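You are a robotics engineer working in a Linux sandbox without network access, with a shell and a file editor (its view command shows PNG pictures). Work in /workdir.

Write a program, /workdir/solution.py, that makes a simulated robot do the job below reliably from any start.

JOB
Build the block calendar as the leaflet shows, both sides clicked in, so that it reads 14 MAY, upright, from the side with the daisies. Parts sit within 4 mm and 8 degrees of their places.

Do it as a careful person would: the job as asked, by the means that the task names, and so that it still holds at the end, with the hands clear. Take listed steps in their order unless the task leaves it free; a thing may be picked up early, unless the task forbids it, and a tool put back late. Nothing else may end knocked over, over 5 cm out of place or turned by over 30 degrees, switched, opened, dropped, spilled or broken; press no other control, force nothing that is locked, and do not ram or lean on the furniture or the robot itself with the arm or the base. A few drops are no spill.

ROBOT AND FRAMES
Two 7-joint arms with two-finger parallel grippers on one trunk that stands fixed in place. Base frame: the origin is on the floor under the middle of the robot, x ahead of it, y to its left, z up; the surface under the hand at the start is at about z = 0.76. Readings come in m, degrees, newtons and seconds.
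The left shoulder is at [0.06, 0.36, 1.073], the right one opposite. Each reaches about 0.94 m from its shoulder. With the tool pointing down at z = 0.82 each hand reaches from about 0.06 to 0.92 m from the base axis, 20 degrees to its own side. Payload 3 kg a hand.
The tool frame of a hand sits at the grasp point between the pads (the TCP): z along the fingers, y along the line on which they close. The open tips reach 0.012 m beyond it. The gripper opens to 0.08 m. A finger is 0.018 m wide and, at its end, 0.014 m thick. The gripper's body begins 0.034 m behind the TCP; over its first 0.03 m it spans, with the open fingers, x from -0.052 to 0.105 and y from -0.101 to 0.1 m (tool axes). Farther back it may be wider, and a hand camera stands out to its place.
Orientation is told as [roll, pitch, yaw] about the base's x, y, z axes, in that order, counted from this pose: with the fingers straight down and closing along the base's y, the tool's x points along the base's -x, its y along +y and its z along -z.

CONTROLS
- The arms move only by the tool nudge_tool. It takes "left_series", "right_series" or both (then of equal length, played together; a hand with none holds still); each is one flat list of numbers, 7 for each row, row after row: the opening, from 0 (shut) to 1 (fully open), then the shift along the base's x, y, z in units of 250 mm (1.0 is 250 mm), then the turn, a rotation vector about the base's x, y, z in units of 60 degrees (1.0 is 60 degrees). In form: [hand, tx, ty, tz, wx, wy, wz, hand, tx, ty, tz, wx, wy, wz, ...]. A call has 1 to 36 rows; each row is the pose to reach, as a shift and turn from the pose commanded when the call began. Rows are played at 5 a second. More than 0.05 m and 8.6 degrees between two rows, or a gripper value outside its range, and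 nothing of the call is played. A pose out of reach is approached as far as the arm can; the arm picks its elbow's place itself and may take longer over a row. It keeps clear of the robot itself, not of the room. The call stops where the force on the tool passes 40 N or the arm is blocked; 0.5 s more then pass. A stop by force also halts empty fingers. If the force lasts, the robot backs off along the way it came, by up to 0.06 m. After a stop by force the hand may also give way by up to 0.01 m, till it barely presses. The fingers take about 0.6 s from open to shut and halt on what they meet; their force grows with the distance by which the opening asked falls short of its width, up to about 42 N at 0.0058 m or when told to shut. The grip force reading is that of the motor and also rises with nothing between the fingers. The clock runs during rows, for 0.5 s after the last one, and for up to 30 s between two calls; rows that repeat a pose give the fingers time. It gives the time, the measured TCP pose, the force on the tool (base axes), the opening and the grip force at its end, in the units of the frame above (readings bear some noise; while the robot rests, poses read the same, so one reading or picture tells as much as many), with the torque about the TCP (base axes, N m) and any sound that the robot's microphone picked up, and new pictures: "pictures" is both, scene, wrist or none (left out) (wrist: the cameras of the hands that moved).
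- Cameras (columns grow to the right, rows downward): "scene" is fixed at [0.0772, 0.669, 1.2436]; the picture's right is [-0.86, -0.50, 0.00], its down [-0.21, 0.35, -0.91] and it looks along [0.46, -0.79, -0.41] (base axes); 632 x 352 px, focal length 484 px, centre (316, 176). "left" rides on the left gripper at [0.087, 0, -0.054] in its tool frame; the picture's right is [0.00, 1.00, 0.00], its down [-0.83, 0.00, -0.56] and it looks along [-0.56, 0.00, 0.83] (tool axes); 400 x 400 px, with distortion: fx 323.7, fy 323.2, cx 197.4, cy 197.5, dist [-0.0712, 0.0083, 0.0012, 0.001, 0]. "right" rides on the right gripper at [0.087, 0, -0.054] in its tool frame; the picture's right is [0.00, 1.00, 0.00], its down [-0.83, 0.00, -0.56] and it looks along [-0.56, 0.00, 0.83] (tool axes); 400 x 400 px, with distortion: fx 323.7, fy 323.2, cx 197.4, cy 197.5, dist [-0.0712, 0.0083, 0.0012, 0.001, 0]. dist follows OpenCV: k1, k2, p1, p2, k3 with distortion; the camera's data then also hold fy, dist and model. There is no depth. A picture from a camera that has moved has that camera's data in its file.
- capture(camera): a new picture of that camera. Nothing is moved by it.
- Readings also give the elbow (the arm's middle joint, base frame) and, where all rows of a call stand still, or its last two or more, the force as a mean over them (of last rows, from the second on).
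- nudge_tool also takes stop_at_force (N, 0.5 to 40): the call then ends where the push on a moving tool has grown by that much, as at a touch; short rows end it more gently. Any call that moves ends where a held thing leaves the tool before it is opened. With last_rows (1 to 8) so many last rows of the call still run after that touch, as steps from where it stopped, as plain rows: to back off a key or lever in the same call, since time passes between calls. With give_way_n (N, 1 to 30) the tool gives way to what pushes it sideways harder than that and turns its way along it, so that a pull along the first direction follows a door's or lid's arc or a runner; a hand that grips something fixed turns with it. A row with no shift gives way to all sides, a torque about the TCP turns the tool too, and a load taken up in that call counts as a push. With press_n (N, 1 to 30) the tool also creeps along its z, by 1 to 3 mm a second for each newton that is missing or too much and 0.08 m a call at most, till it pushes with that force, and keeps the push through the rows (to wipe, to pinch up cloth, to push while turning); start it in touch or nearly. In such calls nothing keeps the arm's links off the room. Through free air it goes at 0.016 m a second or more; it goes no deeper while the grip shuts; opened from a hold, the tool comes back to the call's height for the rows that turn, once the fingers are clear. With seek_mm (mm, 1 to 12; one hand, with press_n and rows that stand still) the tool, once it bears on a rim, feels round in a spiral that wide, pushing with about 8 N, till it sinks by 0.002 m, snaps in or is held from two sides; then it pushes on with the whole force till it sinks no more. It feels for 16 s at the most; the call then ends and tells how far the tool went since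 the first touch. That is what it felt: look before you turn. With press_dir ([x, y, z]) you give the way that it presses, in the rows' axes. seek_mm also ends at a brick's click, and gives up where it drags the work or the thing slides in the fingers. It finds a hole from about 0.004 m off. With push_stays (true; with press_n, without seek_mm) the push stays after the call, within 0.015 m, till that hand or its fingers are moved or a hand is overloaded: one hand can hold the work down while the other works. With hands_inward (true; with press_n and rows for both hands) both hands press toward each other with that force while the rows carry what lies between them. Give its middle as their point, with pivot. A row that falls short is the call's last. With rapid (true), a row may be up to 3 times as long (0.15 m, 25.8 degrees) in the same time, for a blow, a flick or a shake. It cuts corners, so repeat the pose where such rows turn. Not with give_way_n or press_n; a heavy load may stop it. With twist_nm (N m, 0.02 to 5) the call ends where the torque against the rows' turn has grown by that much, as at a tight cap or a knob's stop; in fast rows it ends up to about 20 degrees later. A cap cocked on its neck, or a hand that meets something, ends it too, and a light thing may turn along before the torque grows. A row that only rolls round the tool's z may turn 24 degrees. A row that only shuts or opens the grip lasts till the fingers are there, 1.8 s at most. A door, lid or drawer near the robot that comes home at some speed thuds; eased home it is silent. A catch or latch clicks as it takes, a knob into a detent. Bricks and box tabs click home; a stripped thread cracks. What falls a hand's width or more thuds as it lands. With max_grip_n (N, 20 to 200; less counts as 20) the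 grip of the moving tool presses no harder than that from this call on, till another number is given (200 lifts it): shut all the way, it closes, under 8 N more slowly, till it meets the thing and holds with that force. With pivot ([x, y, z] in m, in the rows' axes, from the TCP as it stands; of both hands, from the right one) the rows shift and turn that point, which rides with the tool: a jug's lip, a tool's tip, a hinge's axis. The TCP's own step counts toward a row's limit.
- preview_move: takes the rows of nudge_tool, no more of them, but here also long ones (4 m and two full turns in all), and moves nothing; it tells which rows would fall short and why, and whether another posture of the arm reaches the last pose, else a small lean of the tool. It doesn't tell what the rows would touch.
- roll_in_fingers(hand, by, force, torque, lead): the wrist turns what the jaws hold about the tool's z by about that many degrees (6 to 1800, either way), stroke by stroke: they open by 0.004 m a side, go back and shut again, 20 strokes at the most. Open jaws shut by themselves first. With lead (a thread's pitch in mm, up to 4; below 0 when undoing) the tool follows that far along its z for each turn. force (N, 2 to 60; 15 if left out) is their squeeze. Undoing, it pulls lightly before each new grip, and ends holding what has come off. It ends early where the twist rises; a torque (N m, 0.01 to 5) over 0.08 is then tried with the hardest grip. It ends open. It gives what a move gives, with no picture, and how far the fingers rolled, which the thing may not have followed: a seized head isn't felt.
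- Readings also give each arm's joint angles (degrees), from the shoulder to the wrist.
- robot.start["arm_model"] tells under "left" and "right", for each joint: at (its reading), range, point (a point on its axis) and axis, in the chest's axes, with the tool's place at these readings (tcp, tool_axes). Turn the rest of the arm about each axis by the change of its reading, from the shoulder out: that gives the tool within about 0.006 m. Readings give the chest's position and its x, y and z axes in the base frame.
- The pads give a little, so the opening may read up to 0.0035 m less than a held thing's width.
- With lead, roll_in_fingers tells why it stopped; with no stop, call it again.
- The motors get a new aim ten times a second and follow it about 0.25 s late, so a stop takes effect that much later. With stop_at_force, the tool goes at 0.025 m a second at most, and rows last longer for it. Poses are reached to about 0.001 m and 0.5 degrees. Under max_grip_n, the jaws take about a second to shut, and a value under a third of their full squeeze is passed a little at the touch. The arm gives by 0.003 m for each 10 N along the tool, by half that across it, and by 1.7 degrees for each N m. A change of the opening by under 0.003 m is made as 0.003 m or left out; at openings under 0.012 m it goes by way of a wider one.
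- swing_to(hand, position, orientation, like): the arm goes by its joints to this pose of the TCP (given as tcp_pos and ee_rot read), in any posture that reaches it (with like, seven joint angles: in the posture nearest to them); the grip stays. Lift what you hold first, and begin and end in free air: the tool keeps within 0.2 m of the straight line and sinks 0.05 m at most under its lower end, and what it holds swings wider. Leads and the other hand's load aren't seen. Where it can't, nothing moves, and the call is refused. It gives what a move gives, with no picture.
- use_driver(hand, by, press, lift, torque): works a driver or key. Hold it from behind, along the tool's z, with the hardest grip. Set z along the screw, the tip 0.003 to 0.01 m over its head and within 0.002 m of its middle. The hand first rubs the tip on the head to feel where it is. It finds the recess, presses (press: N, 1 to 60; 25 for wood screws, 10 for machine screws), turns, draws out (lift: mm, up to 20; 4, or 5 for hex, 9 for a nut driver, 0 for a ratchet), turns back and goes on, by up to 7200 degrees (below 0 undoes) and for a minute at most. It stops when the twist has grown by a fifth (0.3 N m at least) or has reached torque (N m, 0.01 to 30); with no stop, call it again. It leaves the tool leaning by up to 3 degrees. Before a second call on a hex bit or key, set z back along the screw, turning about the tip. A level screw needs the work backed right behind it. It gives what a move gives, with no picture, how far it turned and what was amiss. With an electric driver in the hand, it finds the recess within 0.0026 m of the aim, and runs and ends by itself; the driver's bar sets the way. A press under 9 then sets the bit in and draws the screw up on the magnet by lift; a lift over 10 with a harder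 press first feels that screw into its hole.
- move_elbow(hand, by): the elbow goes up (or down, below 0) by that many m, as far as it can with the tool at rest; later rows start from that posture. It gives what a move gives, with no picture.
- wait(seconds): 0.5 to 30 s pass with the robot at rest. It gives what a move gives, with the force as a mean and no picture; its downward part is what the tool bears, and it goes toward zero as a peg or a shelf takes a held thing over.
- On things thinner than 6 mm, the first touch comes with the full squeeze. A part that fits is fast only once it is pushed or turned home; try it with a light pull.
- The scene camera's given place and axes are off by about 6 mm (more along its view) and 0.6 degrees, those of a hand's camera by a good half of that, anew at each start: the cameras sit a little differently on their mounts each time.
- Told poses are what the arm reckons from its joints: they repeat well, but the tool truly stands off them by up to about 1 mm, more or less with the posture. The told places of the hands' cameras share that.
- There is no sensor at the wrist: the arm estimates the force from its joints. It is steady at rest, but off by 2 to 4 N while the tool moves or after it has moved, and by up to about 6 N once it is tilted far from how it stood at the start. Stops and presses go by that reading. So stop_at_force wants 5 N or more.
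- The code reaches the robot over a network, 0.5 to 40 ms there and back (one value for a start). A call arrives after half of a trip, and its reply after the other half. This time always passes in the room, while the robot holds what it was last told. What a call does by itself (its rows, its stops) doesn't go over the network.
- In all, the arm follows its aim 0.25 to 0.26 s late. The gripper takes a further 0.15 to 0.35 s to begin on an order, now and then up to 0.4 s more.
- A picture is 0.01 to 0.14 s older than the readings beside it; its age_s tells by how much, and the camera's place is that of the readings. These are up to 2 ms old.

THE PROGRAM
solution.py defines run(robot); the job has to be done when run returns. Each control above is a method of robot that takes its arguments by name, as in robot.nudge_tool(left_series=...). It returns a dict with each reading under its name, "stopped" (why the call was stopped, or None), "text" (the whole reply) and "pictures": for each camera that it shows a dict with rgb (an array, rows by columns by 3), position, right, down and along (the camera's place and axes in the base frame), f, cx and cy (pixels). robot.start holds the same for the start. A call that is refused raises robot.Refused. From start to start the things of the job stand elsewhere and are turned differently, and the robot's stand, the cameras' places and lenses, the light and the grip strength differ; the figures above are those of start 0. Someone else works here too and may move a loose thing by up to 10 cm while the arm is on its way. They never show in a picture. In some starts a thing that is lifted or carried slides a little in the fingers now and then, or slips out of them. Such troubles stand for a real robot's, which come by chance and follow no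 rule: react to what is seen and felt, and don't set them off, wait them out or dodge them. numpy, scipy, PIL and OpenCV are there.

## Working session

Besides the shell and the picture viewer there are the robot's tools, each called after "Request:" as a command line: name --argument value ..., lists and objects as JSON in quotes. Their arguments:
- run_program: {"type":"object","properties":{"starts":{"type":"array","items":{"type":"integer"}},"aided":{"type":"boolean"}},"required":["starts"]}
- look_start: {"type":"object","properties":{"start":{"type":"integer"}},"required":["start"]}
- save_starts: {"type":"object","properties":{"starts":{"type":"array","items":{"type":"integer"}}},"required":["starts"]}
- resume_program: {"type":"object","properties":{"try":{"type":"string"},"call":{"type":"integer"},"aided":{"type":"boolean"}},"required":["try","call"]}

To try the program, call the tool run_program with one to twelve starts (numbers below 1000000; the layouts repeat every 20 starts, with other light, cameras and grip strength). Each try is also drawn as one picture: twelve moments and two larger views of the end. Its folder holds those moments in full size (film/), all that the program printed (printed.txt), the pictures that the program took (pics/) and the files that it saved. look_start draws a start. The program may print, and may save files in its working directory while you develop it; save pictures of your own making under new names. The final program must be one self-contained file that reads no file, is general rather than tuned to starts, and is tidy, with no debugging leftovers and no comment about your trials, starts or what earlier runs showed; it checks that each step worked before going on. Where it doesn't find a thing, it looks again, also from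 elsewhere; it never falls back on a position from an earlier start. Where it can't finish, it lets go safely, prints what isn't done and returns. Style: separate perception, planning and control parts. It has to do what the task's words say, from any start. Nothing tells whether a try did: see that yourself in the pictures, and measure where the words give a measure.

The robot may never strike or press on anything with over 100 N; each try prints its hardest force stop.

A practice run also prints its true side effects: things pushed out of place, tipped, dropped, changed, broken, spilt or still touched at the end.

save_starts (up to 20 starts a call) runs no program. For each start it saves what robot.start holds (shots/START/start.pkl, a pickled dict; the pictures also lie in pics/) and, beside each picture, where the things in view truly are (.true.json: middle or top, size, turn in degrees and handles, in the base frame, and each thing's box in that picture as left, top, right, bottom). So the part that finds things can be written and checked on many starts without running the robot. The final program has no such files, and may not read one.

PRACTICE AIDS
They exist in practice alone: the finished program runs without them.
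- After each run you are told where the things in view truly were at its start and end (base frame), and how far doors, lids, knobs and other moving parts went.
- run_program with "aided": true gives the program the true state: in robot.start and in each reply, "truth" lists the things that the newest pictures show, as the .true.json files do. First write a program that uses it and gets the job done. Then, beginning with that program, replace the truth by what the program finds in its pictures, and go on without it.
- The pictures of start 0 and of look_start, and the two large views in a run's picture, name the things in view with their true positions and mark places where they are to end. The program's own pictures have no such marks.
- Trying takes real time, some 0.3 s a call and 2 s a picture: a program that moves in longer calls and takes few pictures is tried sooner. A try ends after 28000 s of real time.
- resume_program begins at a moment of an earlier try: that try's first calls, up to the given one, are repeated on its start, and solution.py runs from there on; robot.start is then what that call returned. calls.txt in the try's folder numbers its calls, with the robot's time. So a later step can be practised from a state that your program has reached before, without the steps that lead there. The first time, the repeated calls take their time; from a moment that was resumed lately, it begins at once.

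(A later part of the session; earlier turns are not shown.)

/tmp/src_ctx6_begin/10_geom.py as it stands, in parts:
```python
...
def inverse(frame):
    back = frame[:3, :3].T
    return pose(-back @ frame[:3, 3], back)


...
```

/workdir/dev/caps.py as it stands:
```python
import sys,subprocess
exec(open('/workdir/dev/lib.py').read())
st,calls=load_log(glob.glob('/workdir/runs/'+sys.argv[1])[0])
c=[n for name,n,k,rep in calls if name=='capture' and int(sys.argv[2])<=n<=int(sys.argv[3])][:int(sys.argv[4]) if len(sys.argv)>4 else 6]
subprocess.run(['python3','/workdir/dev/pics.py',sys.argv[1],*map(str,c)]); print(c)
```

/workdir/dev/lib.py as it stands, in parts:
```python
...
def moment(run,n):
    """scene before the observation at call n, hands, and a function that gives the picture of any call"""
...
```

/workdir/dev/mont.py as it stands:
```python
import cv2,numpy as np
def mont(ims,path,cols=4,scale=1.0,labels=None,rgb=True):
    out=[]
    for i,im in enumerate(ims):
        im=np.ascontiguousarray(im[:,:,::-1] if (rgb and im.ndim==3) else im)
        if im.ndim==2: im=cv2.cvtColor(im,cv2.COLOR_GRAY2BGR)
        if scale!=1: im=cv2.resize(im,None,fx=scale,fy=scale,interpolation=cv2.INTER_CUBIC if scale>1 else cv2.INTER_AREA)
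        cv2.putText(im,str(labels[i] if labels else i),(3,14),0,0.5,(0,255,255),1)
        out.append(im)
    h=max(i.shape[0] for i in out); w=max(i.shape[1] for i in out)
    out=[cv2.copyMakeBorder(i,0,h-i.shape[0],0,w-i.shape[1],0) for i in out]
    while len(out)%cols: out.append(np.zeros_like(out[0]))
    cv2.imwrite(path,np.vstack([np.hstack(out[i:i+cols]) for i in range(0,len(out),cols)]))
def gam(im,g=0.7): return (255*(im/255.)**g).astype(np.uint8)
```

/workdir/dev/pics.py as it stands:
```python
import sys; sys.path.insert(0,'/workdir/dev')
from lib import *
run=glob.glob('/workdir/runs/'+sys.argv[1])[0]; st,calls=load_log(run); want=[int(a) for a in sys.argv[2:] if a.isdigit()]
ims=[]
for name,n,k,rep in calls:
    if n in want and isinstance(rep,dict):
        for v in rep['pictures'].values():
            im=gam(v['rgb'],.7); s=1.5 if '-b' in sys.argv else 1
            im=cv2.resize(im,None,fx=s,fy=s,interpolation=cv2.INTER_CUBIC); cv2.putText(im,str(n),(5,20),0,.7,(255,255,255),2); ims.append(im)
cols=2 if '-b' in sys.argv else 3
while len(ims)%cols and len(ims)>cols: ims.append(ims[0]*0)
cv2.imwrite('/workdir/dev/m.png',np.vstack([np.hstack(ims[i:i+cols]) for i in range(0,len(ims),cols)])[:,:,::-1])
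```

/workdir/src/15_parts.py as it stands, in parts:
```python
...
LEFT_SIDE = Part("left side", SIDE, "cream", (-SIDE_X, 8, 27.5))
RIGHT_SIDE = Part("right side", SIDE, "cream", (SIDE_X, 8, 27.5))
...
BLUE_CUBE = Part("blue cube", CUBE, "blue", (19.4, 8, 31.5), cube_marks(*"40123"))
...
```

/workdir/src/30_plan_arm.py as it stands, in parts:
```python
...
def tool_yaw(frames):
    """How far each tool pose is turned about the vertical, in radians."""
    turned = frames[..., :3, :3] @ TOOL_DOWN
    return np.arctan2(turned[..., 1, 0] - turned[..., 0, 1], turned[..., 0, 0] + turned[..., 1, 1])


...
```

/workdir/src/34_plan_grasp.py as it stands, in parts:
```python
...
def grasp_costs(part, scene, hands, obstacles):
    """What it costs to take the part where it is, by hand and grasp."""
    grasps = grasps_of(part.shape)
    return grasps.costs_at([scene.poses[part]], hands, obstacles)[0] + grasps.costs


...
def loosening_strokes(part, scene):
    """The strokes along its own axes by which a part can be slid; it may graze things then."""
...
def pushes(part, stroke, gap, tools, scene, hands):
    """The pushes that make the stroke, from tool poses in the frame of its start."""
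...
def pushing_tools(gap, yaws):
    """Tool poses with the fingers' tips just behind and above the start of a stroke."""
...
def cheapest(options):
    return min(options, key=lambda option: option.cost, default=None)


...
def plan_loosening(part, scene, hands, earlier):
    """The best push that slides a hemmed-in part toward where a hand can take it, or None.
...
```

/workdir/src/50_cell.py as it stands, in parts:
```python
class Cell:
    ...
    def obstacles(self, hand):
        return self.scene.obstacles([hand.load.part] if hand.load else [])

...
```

```bash
cd /workdir; cat src/00_head.py src/15_parts.py; cat dev/lib.py; cat dev/mk.sh dev/mkr.sh dev/mkc.sh dev/chaos.py
```

```text
"""Builds the block calendar so that it reads 14 MAY from the side with the daisies.

Geometry    poses, the parts' shapes and their places in the calendar
Perception  finds the parts by colour and fits their edges in the hand cameras' pictures
Planning    chooses hands, grasps, viewpoints and paths that are in reach and clear
Control     moves the arms, grips and presses
Job         the leaflet's steps in order, each one checked before the next

Lengths are in metres and angles in degrees. A pose is a 4 x 4 matrix in the base frame.
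"""
import collections
import contextlib
import copy
import functools
import itertools

import cv2
import numpy as np
from scipy.spatial import KDTree
from scipy.spatial.transform import Rotation

MM = 0.001
EX, EY, EZ = np.eye(3)


def slotted_shape(blocks, slots, edges=None):
    """A shape whose first block has two slots, given as spans, side by side along x."""
    x0, x1, y0, y1, z0, z1 = blocks[0]
    left, right = slots
    solids = [(x0, x1, y0, left[2], z0, z1), (x0, x1, left[3], y1, z0, z1),
              (x0, left[0], y0, y1, z0, z1), (left[1], right[0], y0, y1, z0, z1),
              (right[1], x1, y0, y1, z0, z1)] + blocks[1:]
    return Shape(blocks, edges, solids)


def roof_shape():
    slab = (-58, 58, -25, 25, -5, 5)
    slots = [(x - 4.6, x + 4.6, -12.6, 12.6, -5, 5) for x in (-SIDE_X, SIDE_X)]
    edges = [edge for block in [slab] + slots for edge in block_edges(block)]
    return slotted_shape([slab], slots, edges)


def plinth_shape():
    """The plinth with the rail at its back. Its lowest edges lie in shade."""
    rail = (-37.5, 37.5, 27.5, 33.8, 0, 12)
    slots = [(x - 4.4, x + 4.4, -4.35, 20.35, -10.5, 0) for x in (-SIDE_X, SIDE_X)]
    edges = block_edges((-58, 58, -38, 38, -15, 0)) + block_edges(rail)[4:]
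    edges += [edge for slot in slots for edge in block_edges(slot)[4:8]]
    return slotted_shape([(-58, 58, -38, 38, -16, 0), rail], slots, edges)


def side_shape():
    """A side with its short tab below and its long, bevelled tab above."""
    half = [(12, -37.5), (12, -27.5), (21, -27.5), (21, 27.5), (12, 27.5), (12, 39.3), (10.8, 40.5)]
    outline = half + [(-y, z) for y, z in reversed(half)]
    return Shape([(-4.1, 4.1, -21, 21, -27.5, 27.5), (-4.1, 4.1, -12, 12, -37.5, 40.5)],
                 prism_edges(outline, 0, -4.1, 4.1))


class Part:
    """A thing with a shape and a colour.

    place: where it belongs, in millimetres from the middle of the plinth's top
    marks: what is printed on its faces as (glyph, outward normal, the glyph's up)
    Seen from the daisies, a part in its place has x to the right, y to the back and z up.
    """

    def __init__(self, name, shape, colour, place=(0, 0, 0), marks=()):
        self.name, self.shape, self.colour, self.marks = name, shape, colour, marks
        self.place = pose(np.array(place) * MM)

    def variants(self, frame):
        """All poses that serve as well as this one."""
        return [frame] if self.marks else [frame @ same for same in self.shape.symmetries]

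    def nearest_variant(self, frame, other):
        return least_turned(self.variants(frame), other)


def cube_marks(front, right, back, left, top):
    return [(front, -EY, EZ), (right, EX, EZ), (back, EY, EZ), (left, -EX, EZ), (top, EZ, EY)]


SIDE_X = 42.9
SIDE, SLAB, BASE = side_shape(), roof_shape(), plinth_shape()
BAR = Shape([(-38, 38, -6.25, 6.25, -6.25, 6.25)], rounding=0.4)
CUBE = Shape([(-19, 19, -19, 19, -19, 19)], rounding=0.9)

PLINTH = Part("plinth", BASE, "wood")
LEFT_SIDE = Part("left side", SIDE, "cream", (-SIDE_X, 8, 27.5))
RIGHT_SIDE = Part("right side", SIDE, "cream", (SIDE_X, 8, 27.5))
GREEN_BAR = Part("green bar", BAR, "green", (0, 20.9, 6.25))
ORANGE_BAR = Part("orange bar", BAR, "orange", (0, 8.3, 6.25))
YELLOW_BAR = Part("yellow bar", BAR, "yellow", (0, -4.3, 6.25),
                  [("MAY", -EY, EZ), ("JUNE", EZ, EY), ("JULY", EY, EZ)])
PINK_CUBE = Part("pink cube", CUBE, "pink", (-19.4, 8, 31.5), cube_marks(*"16720"))
BLUE_CUBE = Part("blue cube", CUBE, "blue", (19.4, 8, 31.5), cube_marks(*"40123"))
ROOF = Part("roof", SLAB, "wood", (0, 8, 60))
# A bar fits between the sides with under a millimetre to spare. So it is laid askew, with one
# end just behind their front edges and up against one side; a push swings the other end in.
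ENTRANCE, HALF_WAY_ACROSS = -13 * MM, 38.8 * MM
BAR_DOORSTEPS = [pose(np.array([0, -24, 6.25]) * MM, turn(EZ, angle)) for angle in (-15, 15)]
PUSH_LANE = Boxes.between([(-18, 18, -110, -38, -2, 60)])
LEVELS = np.array([0, 12.5, 55]) * MM
STEPS = [RIGHT_SIDE, LEFT_SIDE, GREEN_BAR, ORANGE_BAR, YELLOW_BAR, PINK_CUBE, BLUE_CUBE, ROOF]

# The work board has its origin in the middle of its top, x to the right and y to the back.
# The rack that holds the sides is a part of it, and the leaflet leans behind its back edge.
TABLE_HEIGHT = 0.76
BOARD_SIZE = np.array([620, 260, 6]) * MM
BOARD = Shape([(-310, 310, -130, 130, -6, 0)])
RACK = slotted_shape([(-38, 38, -25, 25, -14, 0)],
                     [(x - 4.4, x + 4.4, -12.35, 12.35, -10.5, 0) for x in (-23, 23)])
RACK_ON_BOARD = pose(np.array([-200, 70, 14]) * MM)
RACK_SEATS = [pose(np.array([x, 0, 27.5]) * MM) for x in (23, -23)]
LEAFLET = Boxes.between([(-211, 211, 0, 60, 0, 298)]).moved(
    pose(np.array([0, 134, -6]) * MM, turn(EX, -26.8)))
GIFT_BOX = Part("gift box", Shape([(-65.5, 65.5, -65.5, 65.5, -97, -26),
                                   (-69.5, 69.5, -69.5, 69.5, -26, 0)]), "purple")
BOW = Boxes.between([(-50, 50, -50, 50, 0, 28)])

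# The hand in the tool's frame: palm, the block opposite the camera, camera, strut and wrist.
TOOL_DOWN = np.diag([-1.0, 1.0, -1.0])
FINGER_REACH = 12 * MM
FINGER_THICKNESS = 14 * MM
WIDEST_GAP = 80 * MM
HAND_BODY = Boxes.between([
    (-20, 20, -101, 101, -44, -34), (-22.5, 22.5, -102, 102, -55, -44),
    (-24.5, 24.5, -103, 103, -65, -55), (-27, 27, -103, 103, -76, -65),
    (-32, 32, -104, 104, -110, -76), (-52, -29, -16, 16, -80, -44.5),
    (78, 106, -15, 15, -64, -46), (76, 113, -15, 15, -85, -57), (30, 78, -6, 6, -102, -74),
    (-48, 48, -88, 88, -140, -106), (-55, 55, -55, 55, -290, -140)])


def finger_boxes(gap):
    """Both fingers at an opening; the tips' corners are rounded."""
    inner = gap / 2 / MM
    finger = [(6, 0, 14, 8, 12), (9, 0, 14, -7, 10), (10.5, 4, 20, -18, -7),
              (11, 10, 26, -34, -18)]
    return Boxes.between([(-half, half, side * (inner + y0), side * (inner + y1), z0, z1)
                          for side in (-1, 1) for half, y0, y1, z0, z1 in finger])


def hand_boxes(gap):
    return Boxes.union([HAND_BODY, finger_boxes(gap)])


def over(shape, frame, points):
    """Tells for each point whether it is over the shape's first block."""
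    return (np.abs(apply(inverse(frame), points)[..., :2]) < shape.half[:2]).all(-1)


class Scene:
    """What is known about the things on the table.

    read: the parts of which it is known which face is which
    leads: where a lost part seemed to be from afar, until a closer look bears that out
    """

    def __init__(self, board):
        self.board = board
        self.gift_box = None
        self.poses = {}
        self.built = []
        self.read = set()
        self.last_seen = {}
        self.leads = {}
        self.false_leads = collections.defaultdict(list)

    @property
    def floor(self):
        return self.board[2, 3]

    @property
    def rack(self):
        return self.board @ RACK_ON_BOARD

    def on_board(self, points):
        return over(BOARD, self.board, points)

    def over_plinth(self, points):
        return over(BASE, self.poses[PLINTH], points)

    def floors(self, part):
        """The levels on which the part can lie: each one's height and a test for points over it."""
        def beside_board(points):
            x, y = apply(inverse(self.board), points)[..., :2].T
            return (np.abs(x) < 0.41) & (y > -0.13) & (y < 0.17) & ~self.on_board(points)

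        def over_rack(points):
            return over(RACK, self.rack, points)

        def over_bare_board(points):
            return self.on_board(points) & ~over_rack(points) & ~self.over_plinth(points)

        if part is PLINTH:
            return [(self.floor, self.on_board)]
        levels = self.poses[PLINTH][2, 3] + LEVELS[:2 + bool(self.built)]
        return ([(self.floor - BOARD_SIZE[2], beside_board), (self.floor, over_bare_board),
                 (self.rack[2, 3], over_rack)] + [(level, self.over_plinth) for level in levels]
                + [self.top_of(other) for other in STEPS
                   if other is not part and other in self.poses and other not in self.built])

    def top_of(self, part):
        """The height of the part's top and a test for points over it."""
        frame = self.poses[part]
        height, blocks = apply(frame, part.shape.corners)[:, 2].max(), part.shape.blocks.moved(frame)
        return height, lambda points: blocks.distances(
            np.atleast_2d(points) * (1, 1, 0) + height * EZ).min(1) < 3 * MM

    def sockets(self, part):
        """The poses in which a side sits in a free slot, or the roof on the sides' tabs."""
        if part.shape is not SIDE:
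            return [self.place(ROOF)] if part is ROOF and LEFT_SIDE in self.built else []
        slots = [*self.rack @ np.array(RACK_SEATS), self.place(LEFT_SIDE), self.place(RIGHT_SIDE)]
        twin = self.poses.get(LEFT_SIDE if part is RIGHT_SIDE else RIGHT_SIDE)
        return [slot for slot in slots if twin is None or distance_and_angle(slot, twin)[0] > 0.02]

    def settled(self, part, frame):
        """The nearest pose in which the part rests level on what may be under it."""
        rotation, floors = levelled(frame[:3, :3]), self.floors(part)
        heights = [height for height, covers in floors if covers(frame[:3, 3])] or floors[0][:1]
        centres = [height + part.shape.depth(rotation) for height in heights]
        if part.shape is SIDE and rotation[2, 2] > 0.5:
            centres = [slot[2, 3] for slot in self.sockets(part)
                       if np.linalg.norm((slot - frame)[:2, 3]) < 8 * MM] or centres
        return pose((*frame[:2, 3], min(centres, key=lambda z: abs(z - frame[2, 3]))), rotation)

    def is_settled(self, part, frame):
        distance, angle = distance_and_angle(frame, self.settled(part, frame))
        return distance < 1.5 * MM and angle < 2

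    def between_sides(self, part, frame):
        """The pose, moved across by the little that keeps the part out of the two sides."""
        if part.shape in (BAR, CUBE) and LEFT_SIDE in self.built:
            x, y, z = apply(inverse(self.poses[PLINTH]) @ frame, part.shape.corners).T
            excess = max(x.max() - HALF_WAY_ACROSS, 0) + min(x.min() + HALF_WAY_ACROSS, 0)
            if abs(excess) < 4 * MM and ENTRANCE < y.mean() < 30 * MM and z.max() < LEVELS[2]:
                return shifted(frame, -excess * self.poses[PLINTH][:3, 0])
        return frame

    def misplacement(self, part):
        """How far the part is off its place: a twist in the calendar's axes."""
        local = inverse(self.poses[PLINTH]) @ self.poses[part]
        return twist_between(part.nearest_variant(part.place, local), local)

    def place(self, part):
        return self.poses[PLINTH] @ part.place

    def set_downs(self, part):
        """The poses in which the part may be let go; a bar is pushed in from there."""
        return [variant for spot in (BAR_DOORSTEPS if part.shape is BAR else [part.place])
                for variant in part.variants(self.poses[PLINTH] @ spot)]

    def note(self, part, frame):
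        """Notes the part's pose. Which face is which stays known unless it has moved far."""
        if part in self.poses:
            frame = least_turned(frame @ part.shape.symmetries, self.poses[part])
            distance, angle = distance_and_angle(self.poses[part], frame)
            if distance > 15 * MM or angle > 20:
                self.read.discard(part)
        self.poses[part] = frame

    def drop(self, part, frame):
        """Notes that the part has fallen from there; it is first looked for right below."""
        self.poses[part] = self.settled(part, frame)
        self.read.discard(part)

    def forget(self, part):
        """Notes that the part isn't where it was thought to be."""
        if part in self.leads:
            self.false_leads[part].append(self.leads.pop(part))
        elif part in self.poses:
            self.last_seen[part] = self.poses[part]
        self.poses.pop(part, None)
        self.read.discard(part)

    def untried(self, part, points):
        """Tells for each point whether it is away from the leads that came to nothing."""
        tried = np.reshape(self.false_leads[part], (-1, 1, 3))
        return (np.linalg.norm((points - tried)[..., :2], axis=2) > 0.025).all(0)

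    def move_board(self, frame):
        """Notes the board's pose; the sides in its rack go along."""
        for part in (LEFT_SIDE, RIGHT_SIDE):
            self.poses[part] = frame @ inverse(self.board) @ self.poses[part]
        self.board = frame

    def move_plinth(self, frame):
        """Notes the plinth's pose; what is built on it goes along."""
        for part in self.built:
            self.poses[part] = frame @ inverse(self.poses[PLINTH]) @ self.poses[part]
        self.poses[PLINTH] = frame

    def things(self, without=(), field="blocks"):
        """The rack and the loose things."""
        return Boxes.union([getattr(RACK, field).moved(self.rack)]
                           + [getattr(part.shape, field).moved(frame)
                              for part, frame in self.poses.items() if part not in without])

    def surroundings(self):
        """The table, the board, the leaflet and room for whatever stands behind the board."""
        zones = [(-900, 900, -145, 900, -60, -6), (-900, -211, 160, 900, -6, 130),
                 (211, 900, 155 if self.gift_box is None else 280, 900, -6, 130)]
        fixed = Boxes.union([BOARD.blocks, LEAFLET, Boxes.between(zones)]).moved(self.board)
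        if self.gift_box is None:
            return fixed
        return Boxes.union([fixed, Boxes.union([GIFT_BOX.shape.blocks, BOW]).moved(self.gift_box)])

    def obstacles(self, without=()):
        return Boxes.union([self.surroundings(), self.things(without)])

    def calendar_before(self, part):
        """The room that the calendar will take up when the part's turn comes."""
        return Boxes.union(other.shape.blocks.moved(self.place(other))
                           for other in STEPS[:STEPS.index(part)])
import sys,glob,pickle,json,time,os
sys.path.insert(0,'/workdir/dev')
for _f in sorted(glob.glob('/workdir/src/*.py')): exec(compile(open(_f).read(),_f,'exec'))
from mont import *
np.set_printoptions(precision=3,suppress=True,linewidth=160)
exec(open('/workdir/dev/logrobot.py').read())
def load_log(run):
    f=open(run+'/log.pkl','rb'); start=pickle.load(f); calls=[]
    try:
        while True: calls.append(pickle.load(f))
    except (EOFError,pickle.UnpicklingError): pass
    files={k:sorted(glob.glob('%s/pics/*_%s.png'%(run,k)),key=lambda f:int(os.path.basename(f).split('_')[0])) for k in('left','right','scene')}
    def fill(rep,n):
        for k,v in rep['pictures'].items(): v['file']=files[k].pop(0); v['rgb']=cv2.imread(v['file'])[:,:,::-1].copy()
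    fill(start,0)
    for name,n,k,rep in calls:
        if isinstance(rep,dict): fill(rep,n)
    return start,calls
def all_truth(n):
    d={}
    for f in glob.glob('/workdir/shots/%d/pics/*.true.json'%n):
        for t in json.load(open(f))['things']: d[(t['name'],tuple(t['centre']))]=t
    return list(d.values())
class Stub: pass
def load_collect(run):
    start,calls=load_log(run); r=Stub(); r.start=start; H={h:Hand(r,h) for h in('left','right')}
    pics=[('start',h,H[h].picture(start['pictures'][h])) for h in H]; truth={}
    for name,n,k,rep in [('',0,0,start)]+calls:
        if name=='capture': last=rep
        if name=='note': pics.append((k['tag'],k['hand'],H[k['hand']].picture(last['pictures'][k['hand']])))
        elif 'truth' in rep:
            for t in rep['truth']: truth[t['name'],round(t['centre'][1],2) if 'side' in t['name'] else 0]=t
    return H,pics,true_scene(list(truth.values())),truth
def fmt(tw): return ' '.join('%5.1f'%v for v in np.r_[tw[:3]*1000,np.degrees(tw[3:])])
def draw(pic,items,scale=2,g=.7):
    im=cv2.resize(gam(pic.rgb,g),None,fx=scale,fy=scale,interpolation=cv2.INTER_CUBIC)
    for shape,frame,*rest in items:
        E=apply(frame,shape.edges); t=np.linspace(0,1,25)[:,None]
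        P=(E[:,:1]+t*(E[:,1:]-E[:,:1])).reshape(-1,3)
        P=P[pic.shows(P,Boxes.union([shape.solids.moved(frame)]+rest))]
        for u in pic.project(P): cv2.circle(im,tuple(int(v) for v in (u+.5)*scale),0,(255,0,0),-1)
    return im
COLLECT=['runs/011_start0','runs/011_start12']+sorted(glob.glob('runs/012_start*'))

class EndOfLog(BaseException): pass
class Replay:
    """feeds a logged try back to the program; stops at call `until` or where the program does something else"""
    class Refused(Exception): pass
    def __init__(s,run,until=10**9,tol=.02):
        s.start,calls=load_log(run); s.calls=[c for c in calls if c[0]!='note']; s.n=0; s.t=0; s.until=until; s.truth=s.start.get('truth'); s.tol=tol
    def __getattr__(s,name):
        def call(**k):
            if s.n>=min(len(s.calls),s.until): raise EndOfLog('end at %d'%s.n)
            nm,n,kk,rep=s.calls[s.n]
            same=nm==name and set(kk)==set(k) and all(len(k[a])==len(kk[a]) and np.abs(np.array(k[a])-kk[a]).max()<s.tol for a in k if 'series' in a)
            if s.tol>9: same=nm==name
            if not same: raise EndOfLog('diverged at %d: %s'%(n,name))
            s.n+=1
            if isinstance(rep,str): raise s.Refused(rep)
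            s.t=rep.get('t',s.t); s.truth=rep.get('truth',s.truth); return rep
        return call
def replay(run_,until=10**9,trace=False,tol=.02):
    global BUILDER,ROBOT
    ROBOT=Replay(run_,until,tol)
    try:
        if trace: exec(open('/workdir/dev/trace.py').read(),globals()); run(ROBOT)
        else: BUILDER=Builder(ROBOT); BUILDER.build()
    except EndOfLog as e: print(str(e))
    return BUILDER

BYNAME={p.name:p for p in STEPS+[PLINTH]}
def moment(run,n):
    """scene before the observation at call n, hands, and a function that gives the picture of any call"""
    run=glob.glob('/workdir/runs/'+run)[0]; st,calls=load_log(run); f=open(run+'/scenes.pkl','rb'); best=None
    try:
        while True:
            s=pickle.load(f)
            if s[0]>n: break
            if best is None or s[0]>best[0]: best=s
    except EOFError: pass
    r=Stub(); r.start=st; H=[Hand(r,h) for h in('left','right')]
    sc=Scene(best[1]); sc.poses={BYNAME[k]:v for k,v in best[2].items()}; sc.built=[BYNAME[k] for k in best[3]]; sc.read={BYNAME[k] for k in best[4]}; sc.gift_box=best[6]
    def note(upto):
        for name,k,kw,rep in calls:
            if k<=upto and isinstance(rep,dict) and 'left_tcp_pos' in rep:
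                for h in H: h._note(rep); h.aim=h.tool
    for h,c,l in zip(H,best[5],best[7]): h.mount.correction=c; h.mount.slack=1.5*MM; h.load=l and Load(BYNAME[l[0]],l[1],l[2])
    def pic(k):
        note(k); rep=[c for c in calls if c[1]==k and c[0]=='capture'][0][3]; name=list(rep['pictures'])[0]
        p=H[name=='right'].picture(rep['pictures'][name]); p.truth={t['name']:t for t in rep.get('truth',[])}; note(n); return p
    note(n); return sc,H,pic
cd /workdir; python3 dev/build.py dev/logrobot.py dev/trace.py && python3 -m pyflakes solution.py 2>/dev/null | head; python3 -c "import ast;ast.parse(open('/workdir/solution.py').read())"
cd /workdir; echo "RESUME=('$1',$2)" > /tmp/res_cfg.py; shift; shift; python3 dev/build.py dev/logrobot.py /tmp/res_cfg.py dev/resume.py "$@" dev/trace.py; python3 -c "import ast;ast.parse(open('/workdir/solution.py').read())"
cd /workdir; echo "CHAOS_P=${1:-0.5}; CHAOS_SEED=${2:-0}" > /tmp/chaos_cfg.py; python3 dev/build.py dev/logrobot.py dev/trace.py /tmp/chaos_cfg.py dev/chaos.py; python3 -c "import ast;ast.parse(open('/workdir/solution.py').read())"
_run2=run
def run(robot):
    """dev only: lets go of carried parts at random moments, to exercise the recovery"""
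    rng=np.random.default_rng(int(robot.start['pictures']['scene']['rgb'].sum())%100003+CHAOS_SEED)
    plan={p:('rise' if rng.random()<.35 else 'travel') for p in STEPS if rng.random()<CHAOS_P}
    oldplay=Hand._play; state={}
    def play(h,frames,**k):
        frames=list(frames)
        if h.load and not k and not h.lost_load and plan.get(h.load.part)==state.get('phase') and h.load.part in plan:
            i=int(rng.integers(len(frames)//2 if state['phase']=='rise' else 2,max(len(frames)-1,3)))
            del plan[h.load.part]
            if not oldplay(h,frames[:i]): return False
            h.opening=min(h.load.width+.012,.08); h._call((frames[i:]+frames[-1:]*4)[:4]); h.set_gap(0)
            TRACE('CHAOS dropped',h.load.part.name,state['phase'],h.tool[:3,3].round(3))
            if not h.lost_load: return oldplay(h,frames[-1:]) if distance_and_angle(h.aim,frames[-1])[0]<.04 else False
            return False
        return oldplay(h,frames,**k)
    Hand._play=play
    for name in('rise','travel'):
        def mk(name,old):
            def new(h,*a):
                state['phase']=name
                try: return old(h,*a)
                finally: state['phase']=None
            return new
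        setattr(Hand,name,mk(name,getattr(Hand,name)))
    _run2(robot)
```

```bash
cd /workdir; cat > /tmp/c12.py <<'E'
exec(open('/workdir/dev/lib.py').read())
d=lambda T:'%s yaw %.0f tilt %.0f'%(T[:3,3].round(3),np.degrees(tool_yaw(T)),np.degrees(np.arccos(-T[2,2])))
sc,H,pic=moment('033_start32',81); part=RIGHT_SIDE
print(inverse(sc.board)@sc.poses[part])
for p,f in sc.poses.items(): print(p.name,(inverse(sc.board)@f)[:3,3])
tools=pushing_tools(0,(0,90,180,270))
for s in loosening_strokes(part,sc):
    P=pushes(part,s,0,tools,sc,H); p=cheapest(P)
    b=inverse(sc.board)@s.start
    print(b[:3,3],b[:3,1],'%.0f'%(s.length*1000),len(P),p and '%.1f %s'%(p.cost,d(p.start)))
E
python3 /tmp/c12.py; python3 dev/caps.py 033_start32 70 81 4
```

```text
[[-0.294 -0.146  0.945 -0.153]
 [-0.015  0.989  0.148  0.078]
 [-0.956  0.029 -0.292  0.018]
 [ 0.     0.     0.     1.   ]]
right side [-0.153  0.078  0.018]
left side [-0.223  0.07   0.042]
plinth [-0.     0.033  0.016]
roof [ 0.3   -0.066  0.005]
blue cube [-0.095  0.058  0.019]
pink cube [-0.257 -0.037  0.019]
yellow bar [0.14  0.023 0.007]
orange bar [-0.019 -0.085  0.006]
green bar [0.293 0.146 0.   ]
[-0.149  0.054  0.009] [-0.146  0.989 -0.   ] 18 5 3.3 [0.685 0.259 0.789] yaw -82 tilt 8
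[-0.169  0.051  0.015] [-0.146  0.989 -0.   ] 18 8 1.8 [0.682 0.278 0.796] yaw -82 tilt 0
[-0.128  0.058  0.005] [-0.146  0.989 -0.   ] 18 0 None
[-0.149  0.054  0.009] [-0.146  0.989 -0.   ] 33 0 None
[-0.169  0.051  0.015] [-0.146  0.989 -0.   ] 33 0 None
[-0.128  0.058  0.005] [-0.146  0.989 -0.   ] 33 0 None
[-0.149  0.054  0.009] [-0.146  0.989 -0.   ] 48 0 None
[-0.169  0.051  0.015] [-0.146  0.989 -0.   ] 48 0 None
[-0.128  0.058  0.005] [-0.146  0.989 -0.   ] 48 0 None
[-0.11   0.085  0.002] [-0.988 -0.154  0.   ] 18 0 None
[-0.109  0.074  0.002] [-0.988 -0.154  0.   ] 18 0 None
[-0.112  0.097  0.002] [-0.988 -0.154  0.   ] 18 0 None
[-0.11   0.085  0.002] [-0.988 -0.154  0.   ] 33 0 None
[-0.109  0.074  0.002] [-0.988 -0.154  0.   ] 33 0 None
[-0.112  0.097  0.002] [-0.988 -0.154  0.   ] 33 0 None
[71, 73, 76, 78]
```

View /workdir/dev/m.png

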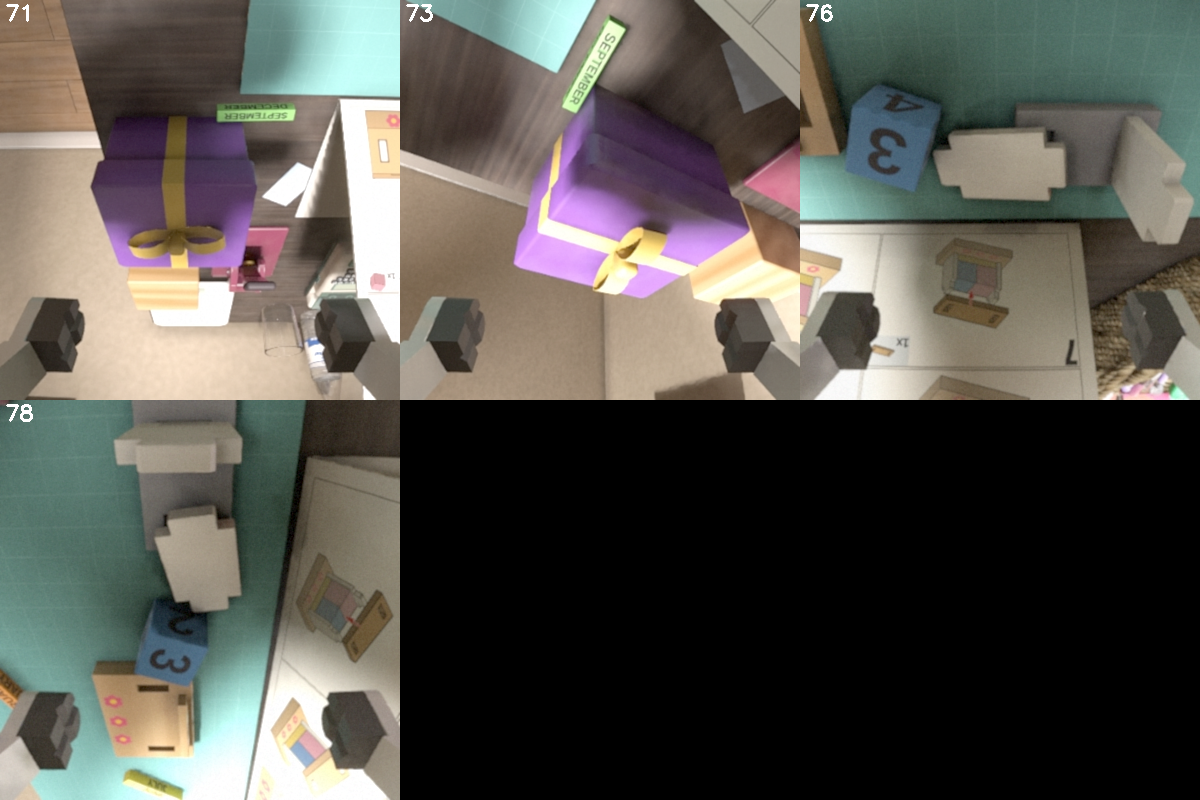

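```bash
cd /workdir; sed -i 's/^tools=pushing/del sc.poses[BLUE_CUBE]\ntools=pushing/' /tmp/c12.py; cat >> /tmp/c12.py <<'E'
p=plan_loosening(part,sc,H,[]); print(p.cost,p.hand.name,d(p.start),((p.end-p.start)[:3,3]*1000).round())
E
python3 /tmp/c12.py | tail -50
```

```text
[-0.128  0.058  0.005] [-0.146  0.989 -0.   ] 48 0 None
[-0.156  0.102  0.01 ] [ 0.146 -0.989  0.   ] 18 0 None
[-0.135  0.106  0.006] [ 0.146 -0.989  0.   ] 18 0 None
[-0.176  0.099  0.017] [ 0.146 -0.989  0.   ] 18 0 None
[-0.156  0.102  0.01 ] [ 0.146 -0.989  0.   ] 33 0 None
[-0.135  0.106  0.006] [ 0.146 -0.989  0.   ] 33 0 None
[-0.176  0.099  0.017] [ 0.146 -0.989  0.   ] 33 0 None
[-0.156  0.102  0.01 ] [ 0.146 -0.989  0.   ] 48 0 None
[-0.135  0.106  0.006] [ 0.146 -0.989  0.   ] 48 0 None
[-0.176  0.099  0.017] [ 0.146 -0.989  0.   ] 48 0 None
[-0.156  0.102  0.01 ] [ 0.146 -0.989  0.   ] 63 0 None
[-0.135  0.106  0.006] [ 0.146 -0.989  0.   ] 63 0 None
[-0.176  0.099  0.017] [ 0.146 -0.989  0.   ] 63 0 None
[-0.156  0.102  0.01 ] [ 0.146 -0.989  0.   ] 78 0 None
[-0.135  0.106  0.006] [ 0.146 -0.989  0.   ] 78 0 None
[-0.176  0.099  0.017] [ 0.146 -0.989  0.   ] 78 0 None
[-0.156  0.102  0.01 ] [ 0.146 -0.989  0.   ] 93 0 None
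[-0.135  0.106  0.006] [ 0.146 -0.989  0.   ] 93 0 None
[-0.176  0.099  0.017] [ 0.146 -0.989  0.   ] 93 0 None
[-0.156  0.102  0.01 ] [ 0.146 -0.989  0.   ] 108 0 None
[-0.135  0.106  0.006] [ 0.146 -0.989  0.   ] 108 0 None
[-0.176  0.099  0.017] [ 0.146 -0.989  0.   ] 108 0 None
[-0.193  0.072  0.023] [ 0.988  0.154 -0.   ] 18 0 None
[-0.194  0.084  0.024] [ 0.988  0.154 -0.   ] 18 0 None
[-0.191  0.061  0.023] [ 0.988  0.154 -0.   ] 18 0 None
[-0.193  0.072  0.023] [ 0.988  0.154 -0.   ] 33 0 None
[-0.194  0.084  0.024] [ 0.988  0.154 -0.   ] 33 0 None
[-0.191  0.061  0.023] [ 0.988  0.154 -0.   ] 33 0 None
[-0.193  0.072  0.023] [ 0.988  0.154 -0.   ] 48 0 None
[-0.194  0.084  0.024] [ 0.988  0.154 -0.   ] 48 0 None
[-0.191  0.061  0.023] [ 0.988  0.154 -0.   ] 48 0 None
[-0.193  0.072  0.023] [ 0.988  0.154 -0.   ] 63 0 None
[-0.194  0.084  0.024] [ 0.988  0.154 -0.   ] 63 0 None
[-0.191  0.061  0.023] [ 0.988  0.154 -0.   ] 63 0 None
[-0.193  0.072  0.023] [ 0.988  0.154 -0.   ] 78 0 None
[-0.194  0.084  0.024] [ 0.988  0.154 -0.   ] 78 0 None
[-0.191  0.061  0.023] [ 0.988  0.154 -0.   ] 78 0 None
[-0.193  0.072  0.023] [ 0.988  0.154 -0.   ] 93 0 None
[-0.194  0.084  0.024] [ 0.988  0.154 -0.   ] 93 0 None
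[-0.191  0.061  0.023] [ 0.988  0.154 -0.   ] 93 0 None
[-0.193  0.072  0.023] [ 0.988  0.154 -0.   ] 108 0 None
[-0.194  0.084  0.024] [ 0.988  0.154 -0.   ] 108 0 None
[-0.191  0.061  0.023] [ 0.988  0.154 -0.   ] 108 0 None
[-0.11   0.085  0.002] [-0.988 -0.154  0.   ] 18 3 5.1 [0.728 0.207 0.782] yaw -171 tilt 30
[-0.109  0.074  0.002] [-0.988 -0.154  0.   ] 18 10 3.9 [0.718 0.205 0.782] yaw 9 tilt 22
[-0.112  0.097  0.002] [-0.988 -0.154  0.   ] 18 1 6.7 [0.739 0.209 0.783] yaw -171 tilt 37
[-0.11   0.085  0.002] [-0.988 -0.154  0.   ] 33 0 None
[-0.109  0.074  0.002] [-0.988 -0.154  0.   ] 33 2 8.2 [0.716 0.205 0.782] yaw -171 tilt 44
[-0.112  0.097  0.002] [-0.988 -0.154  0.   ] 33 0 None
26.68552833399665 left [0.685 0.259 0.789] yaw -82 tilt 8 [18.  3.  0.]
```

```bash
cd /workdir; cat > /tmp/c12.py <<'E'
exec(open('/workdir/dev/lib.py').read())
d=lambda T:'%s yaw %.0f tilt %.0f'%(T[:3,3].round(3),np.degrees(tool_yaw(T)),np.degrees(np.arccos(-T[2,2])))
for rem in ((),(LEFT_SIDE,),(BLUE_CUBE,),(LEFT_SIDE,BLUE_CUBE)):
    sc,H,pic=moment('033_start32',81); part=RIGHT_SIDE
    for r in rem: del sc.poses[r]
    g=grasp_costs(part,sc,H,sc.obstacles([part]))
    p=plan_loosening(part,sc,H,[])
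    print([r.name for r in rem],g.min(),p and (p.cost,p.hand.name,d(p.start),((p.end-p.start)[:3,3]*1000).round()))
E
python3 /tmp/c12.py; cat src/50_cell.py
```

```text
[] inf (np.float64(30.476591174762618), 'left', '[0.685 0.259 0.789] yaw -82 tilt 8', array([18.,  3.,  0.]))
['left side'] inf (np.float64(27.94424058075727), 'left', '[0.743 0.209 0.783] yaw 9 tilt 0', array([-3., 18.,  0.]))
['blue cube'] inf (np.float64(26.68552833399665), 'left', '[0.685 0.259 0.789] yaw -82 tilt 8', array([18.,  3.,  0.]))
['left side', 'blue cube'] inf (np.float64(7.82284297181284), 'left', '[0.754 0.289 0.798] yaw 8 tilt 8', array([-33.,  -5.,   0.]))


class Cell:
    """Both hands and the scene: gets a hand somewhere safely and keeps the scene up to date."""

    CLOSE_UP = (0.15, 0.19)

    def __init__(self, robot):
        self.hands = [Hand(robot, "left"), Hand(robot, "right")]
        self.first_pictures = [hand.picture(robot.start["pictures"][hand.name])
                               for hand in self.hands]
        self.scene = None
        self.active = self.hands[0]
        self.calendar_strayed = False

    def other(self, hand):
        return self.hands[1 - self.hands.index(hand)]

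    def obstacles(self, hand):
        return self.scene.obstacles([hand.load.part] if hand.load else [])

    def route(self, hand, goal):
        other = self.other(hand)
        obstacles = Boxes.union([self.obstacles(hand), other.body().moved(other.aim)])
        for margin in (15 * MM, 7 * MM, 2 * MM):
            waypoints = plan_route(hand.kinematics, hand.aim, goal, hand.body(), obstacles, margin)
            if waypoints is not None:
                return waypoints
        raise Setback(f"the {hand.name} hand has no clear way")

    def park(self, hand):
        home = tool_pose((0.42, 0.52 * hand.side, 1.05), 0)
        if distance_and_angle(hand.aim, home)[0] > 0.02:
            hand.travel(self.route(hand, home))

    def move(self, hand, goal):
        self.park(self.other(hand))
        self.active = hand
        if hand.wound_up and not hand.load:
            self.park(hand)
            hand.unwind()
        hand.travel(self.route(hand, goal))

    def look_at(self, points, distances=CLOSE_UP, hands=None, earlier=(), without=(),
                facing=None):
        """A picture that shows as much of the points as it can, unlike the earlier pictures."""
        scene, target, options = self.scene, np.mean(points, axis=0), []
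        blockers = view_blockers(scene, without)
        for hand in hands or [hand for hand in self.hands if hand.load] or self.hands:
            frames = viewpoints(hand, target, distances, self.obstacles(hand))
            if (hand is self.active and not earlier and not hand.load
                    and aims_at(hand, target, max(distances))):
                frames = np.concatenate([frames, hand.aim[None]])
            cameras = frames @ hand.camera_on_tool
            hidden = np.array([blockers.hide(points, eye).mean() for eye in cameras[:, :3, 3]])
            costs = effort(hand, frames) + 25 * hidden + (30 if earlier else 4) * (hand is not self.active)
            if facing is not None:
                costs += 60 * (cameras[:, :3, 2] @ facing)
            for picture in earlier:
                costs += 40 * np.maximum(cameras[:, :3, 2] @ picture.camera[:3, 2] - 0.75, 0)
            options += zip(costs, itertools.repeat(hand), frames)
        for _, hand, frame in sorted(options, key=lambda option: option[0])[:8]:
            try:
                if distance_and_angle(frame, hand.aim) > (1 * MM, 0):
                    self.move(hand, frame)
                return hand.look()
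            except Setback:
                if hand.reply["stopped"]:
                    raise
        raise Setback("no hand gets a view")

    def look_at_front(self, earlier):
        """A picture that shows the calendar's date and month."""
        faces = np.array([(x, -13, z) for x in (-34, 0, 34) for z in (3, 20, 44)]) * MM
        return self.look_at(apply(self.scene.poses[PLINTH], faces), earlier=earlier,
                            facing=-self.scene.poses[PLINTH][:3, 1])

    def find_board(self):
        pictures = list(self.first_pictures)
        for ahead in (0.58, 0.7, 0.47):
            for hand in self.hands:
                hand.travel([hand.aim, tool_pose((ahead, 0.2 * hand.side, 1.14), 0, 18)])
                pictures.append(hand.look())
            board = find_board(pictures)
            if board is not None:
                self.scene = Scene(board)
                return
        raise Setback("the work board isn't in sight")

    def scan(self, hand, shift=0):
        """Pictures from above of the hand's half of the board."""
        spots = [(-hand.side * along, shift, 0) for along in (0.21, 0.04)]
        return [self.look_at(apply(self.scene.board, [spot]), (0.3, 0.34), [hand])
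                for spot in spots]

    def calibrate(self, hand, floor_doubt):
        """Finds the plinth and, from views all round it, how the hand's camera sits."""
        scene = self.scene
        for _ in range(3):
            overview = self.scan(hand)
            sighting = search(PLINTH, overview, scene)
            if sighting.merit < SEEN:
                overview = self.scan(hand, 0.04) + self.scan(self.other(hand), 0.04)
                sighting = search(PLINTH, overview, scene)
            if sighting.merit < SEEN:
                continue
            scene.poses[PLINTH] = sighting.pose
            pictures = []
            for view in calibration_views(hand, sighting.pose[:3, 3], scene.obstacles()):
                self.move(hand, view)
                pictures.append(hand.look())
            scene.poses[PLINTH] = facing_right(sighting.pose, pictures, scene)
            plinth = hand.mount.calibrate(pictures, scene, floor_doubt)
            if plinth is not None:
                scene.poses[PLINTH] = plinth
                floor = plinth[2, 3] - BASE.depth(np.eye(3))
                scene.move_board(shifted(scene.board, (floor - scene.floor) * EZ))
                return overview
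        raise Setback("the plinth isn't seen well enough")

    def survey(self):
        """Finds the board, sets up both cameras and notes where the parts lie."""
        self.find_board()
        scene = self.scene
        for side, seat in zip((RIGHT_SIDE, LEFT_SIDE), RACK_SEATS):
            scene.poses[side] = scene.rack @ seat
        pictures = self.calibrate(self.hands[0], 1 * MM) + self.calibrate(self.hands[1], 0.2 * MM)
        board = fit_edges(BOARD, scene.board, pictures, spread((4, 4, 0.1), (0.01, 0.01, 0.5)),
                          view_blockers(scene, []))
        scene.move_board(pose((*board.pose[:2, 3], scene.floor), levelled(board.pose[:3, :3])))
        seen = self.observe(pictures)
        for part in STEPS:
            if part.shape is not SIDE and not (part in seen and seen[part].merit > PLAIN):
                with contextlib.suppress(Setback):
                    self.locate(part)

    def observe(self, pictures, wanted=None):
        """Brings the scene up to date with the pictures. Returns the sightings by part."""
        scene, seen = self.scene, {}
        held = {hand.load.part: hand.tool @ hand.load.pose for hand in self.hands if hand.load}
        scene.poses.update(held)
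        calendar = track_calendar(scene.poses[PLINTH], pictures, scene)
        if calendar.support > 0.62 and calendar.firmness > 0.45 and calendar.length > 25:
            scene.move_plinth(calendar.pose)
            seen[PLINTH] = calendar
            self.calendar_strayed = False
        elif (calendar.support < SEEN or calendar.firmness < 0.35) and calendar.length > 40:
            self.calendar_strayed = True
        for part in reversed(STEPS):
            if part in held or (part is not wanted and (part in scene.built or part.shape is SIDE)):
                continue
            sighting = self._follow(part, pictures, part is wanted)
            if sighting.merit > SEEN:
                seen[part] = sighting
        return seen

    def _follow(self, part, pictures, wanted):
        """Looks for the part where it was, and elsewhere in the pictures if it isn't there."""
        scene, known = self.scene, part in self.scene.poses
        sought, nearby = wanted and part not in scene.built, known and not wanted
        sighting = track(part, scene.poses[part], pictures, scene) if known else Sighting(None)
        if sighting.merit < (SHARP if sought else SEEN):
            found = search(part, pictures, scene, 0.13 if nearby else np.inf)
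            if found.merit > (CLEAR if nearby else SEEN) and found.rank > sighting.rank + 0.1:
                level = track(part, found.pose, pictures, scene)
                sighting = level if level.rank > found.rank - 0.05 else found
        if sought and sighting.merit < CLEAR:
            patch = find_patch(part, pictures, scene)
            gone = sighting.pose is None or (sighting.in_view > 0.7 and sighting.colour < 0.25)
            if patch is None and gone:
                scene.forget(part)
            elif patch is not None and (
                    gone or distance_and_angle(patch, sighting.pose)[0] > part.shape.radius):
                scene.note(part, patch)
                return Sighting(None)
        if sighting.merit > SEEN and (not nearby or sighting.in_view > 0.8):
            scene.note(part, sighting.pose)
        return sighting

    def hunt(self, part):
        """Looks for a lost part: first where it was, then all over, following ever fainter leads."""
        scene, lead = self.scene, Sighting(None)
        looks = [(functools.partial(self.scan, hand, shift), enough) for shift in (0, 0.07, -0.07)
                 for hand, enough in ((self.active, SEEN), (self.other(self.active), FAINT))]
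        if part in scene.last_seen:
            below = [(*scene.last_seen[part][:2, 3], scene.floor)]
            looks.insert(0, (lambda: [self.look_at(below, (0.24, 0.3))], 0.4))
        for look, enough in looks:
            with contextlib.suppress(Setback):
                pictures = look()
                if part not in self.observe(pictures, part):
                    lead = best_of([lead, search(part, pictures, scene)])
            if part not in scene.poses and lead.merit > enough:
                scene.note(part, lead.pose)
            if part in scene.poses:
                scene.leads[part] = scene.poses[part][:3, 3]
                return
        scene.false_leads[part].clear()
        raise Setback(f"the {part.name} isn't in sight")

    def locate(self, part):
        """Looks at the part from close by until its pose, and what it reads, are sure."""
        scene, pictures = self.scene, []
        for _ in range(9):
            if part not in scene.poses:
                self.hunt(part)
                pictures = []
            try:
                pictures.append(self.look_at(apply(scene.poses[part], part.shape.corners),
                                             earlier=pictures, without=[part]))
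                if self._sure_of(part, pictures) and self.reads(part, pictures):
                    scene.leads.pop(part, None)
                    scene.false_leads[part].clear()
                    return
            except Setback:
                scene.forget(part)
        raise Setback(f"the {part.name} isn't seen well enough")

    def _sure_of(self, part, pictures):
        """One picture will do for a part that plainly lies level; else it takes two or three."""
        scene, before = self.scene, self.scene.poses[part]
        sighting = self.observe(pictures[-1:], part).get(part)
        if part not in scene.poses:
            return False
        plain = sighting and sighting.merit > PLAIN and scene.is_settled(part, sighting.pose)
        if distance_and_angle(before, scene.poses[part])[0] > (0.02 if plain else 0.06):
            pictures.clear()
            return False
        if plain or len(pictures) < 2:
            return plain
        sighting = search_tumbled(part, scene.poses[part], pictures[-3:], scene)
        if sighting.merit > SEEN:
            scene.note(part, sighting.pose)
        elif len(pictures) > 2:
            scene.forget(part)
        return sighting.merit > SEEN

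    def reads(self, part, pictures):
        """Sets the part's pose by its marks. Tells whether it is known which face is which."""
        scene = self.scene
        if part.marks:
            frame, lead = read_marks(part, scene.poses[part], pictures, view_blockers(scene, [part]))
            surprise = part in scene.read and distance_and_angle(frame, scene.poses[part])[1] > 10
            if lead > READ[part.shape] * (2 if surprise else 1):
                scene.poses[part] = frame
                scene.read.add(part)
            elif lead > READ[part.shape]:
                scene.read.discard(part)
        return not part.marks or part in scene.read

    def locate_gift_box(self):
        """Looks behind the board's right corner, so that the hands may come closer there."""
        scene, pictures = self.scene, []
        corner = apply(scene.board, [(BOARD_SIZE[0] / 2 + 0.04, BOARD_SIZE[1] / 2 + 0.06, 0.04)])
        for _ in range(2):
            pictures.append(self.look_at(corner, (0.26, 0.32), earlier=pictures))
        sighting = search_gift_box(pictures, scene)
        if sighting.merit > 0.4:
            scene.gift_box = sighting.pose

    def locate_calendar(self):
        """Looks at the calendar, and for it if it has been moved."""
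        scene, pictures = self.scene, []
        for distances in ((0.2, 0.3), (0.2, 0.3), (0.3, 0.38), (0.2, 0.3), (0.2, 0.3)):
            pictures.append(self.look_at(apply(scene.poses[PLINTH], BASE.corners), distances,
                                         earlier=pictures, without=[PLINTH] + scene.built))
            if PLINTH in self.observe(pictures[-1:]):
                return
            sighting = search_calendar(pictures[-1], scene)
            if sighting.merit > 0.35:
                scene.move_plinth(sighting.pose)
                pictures = []
        raise Setback("the calendar isn't seen well enough")
```

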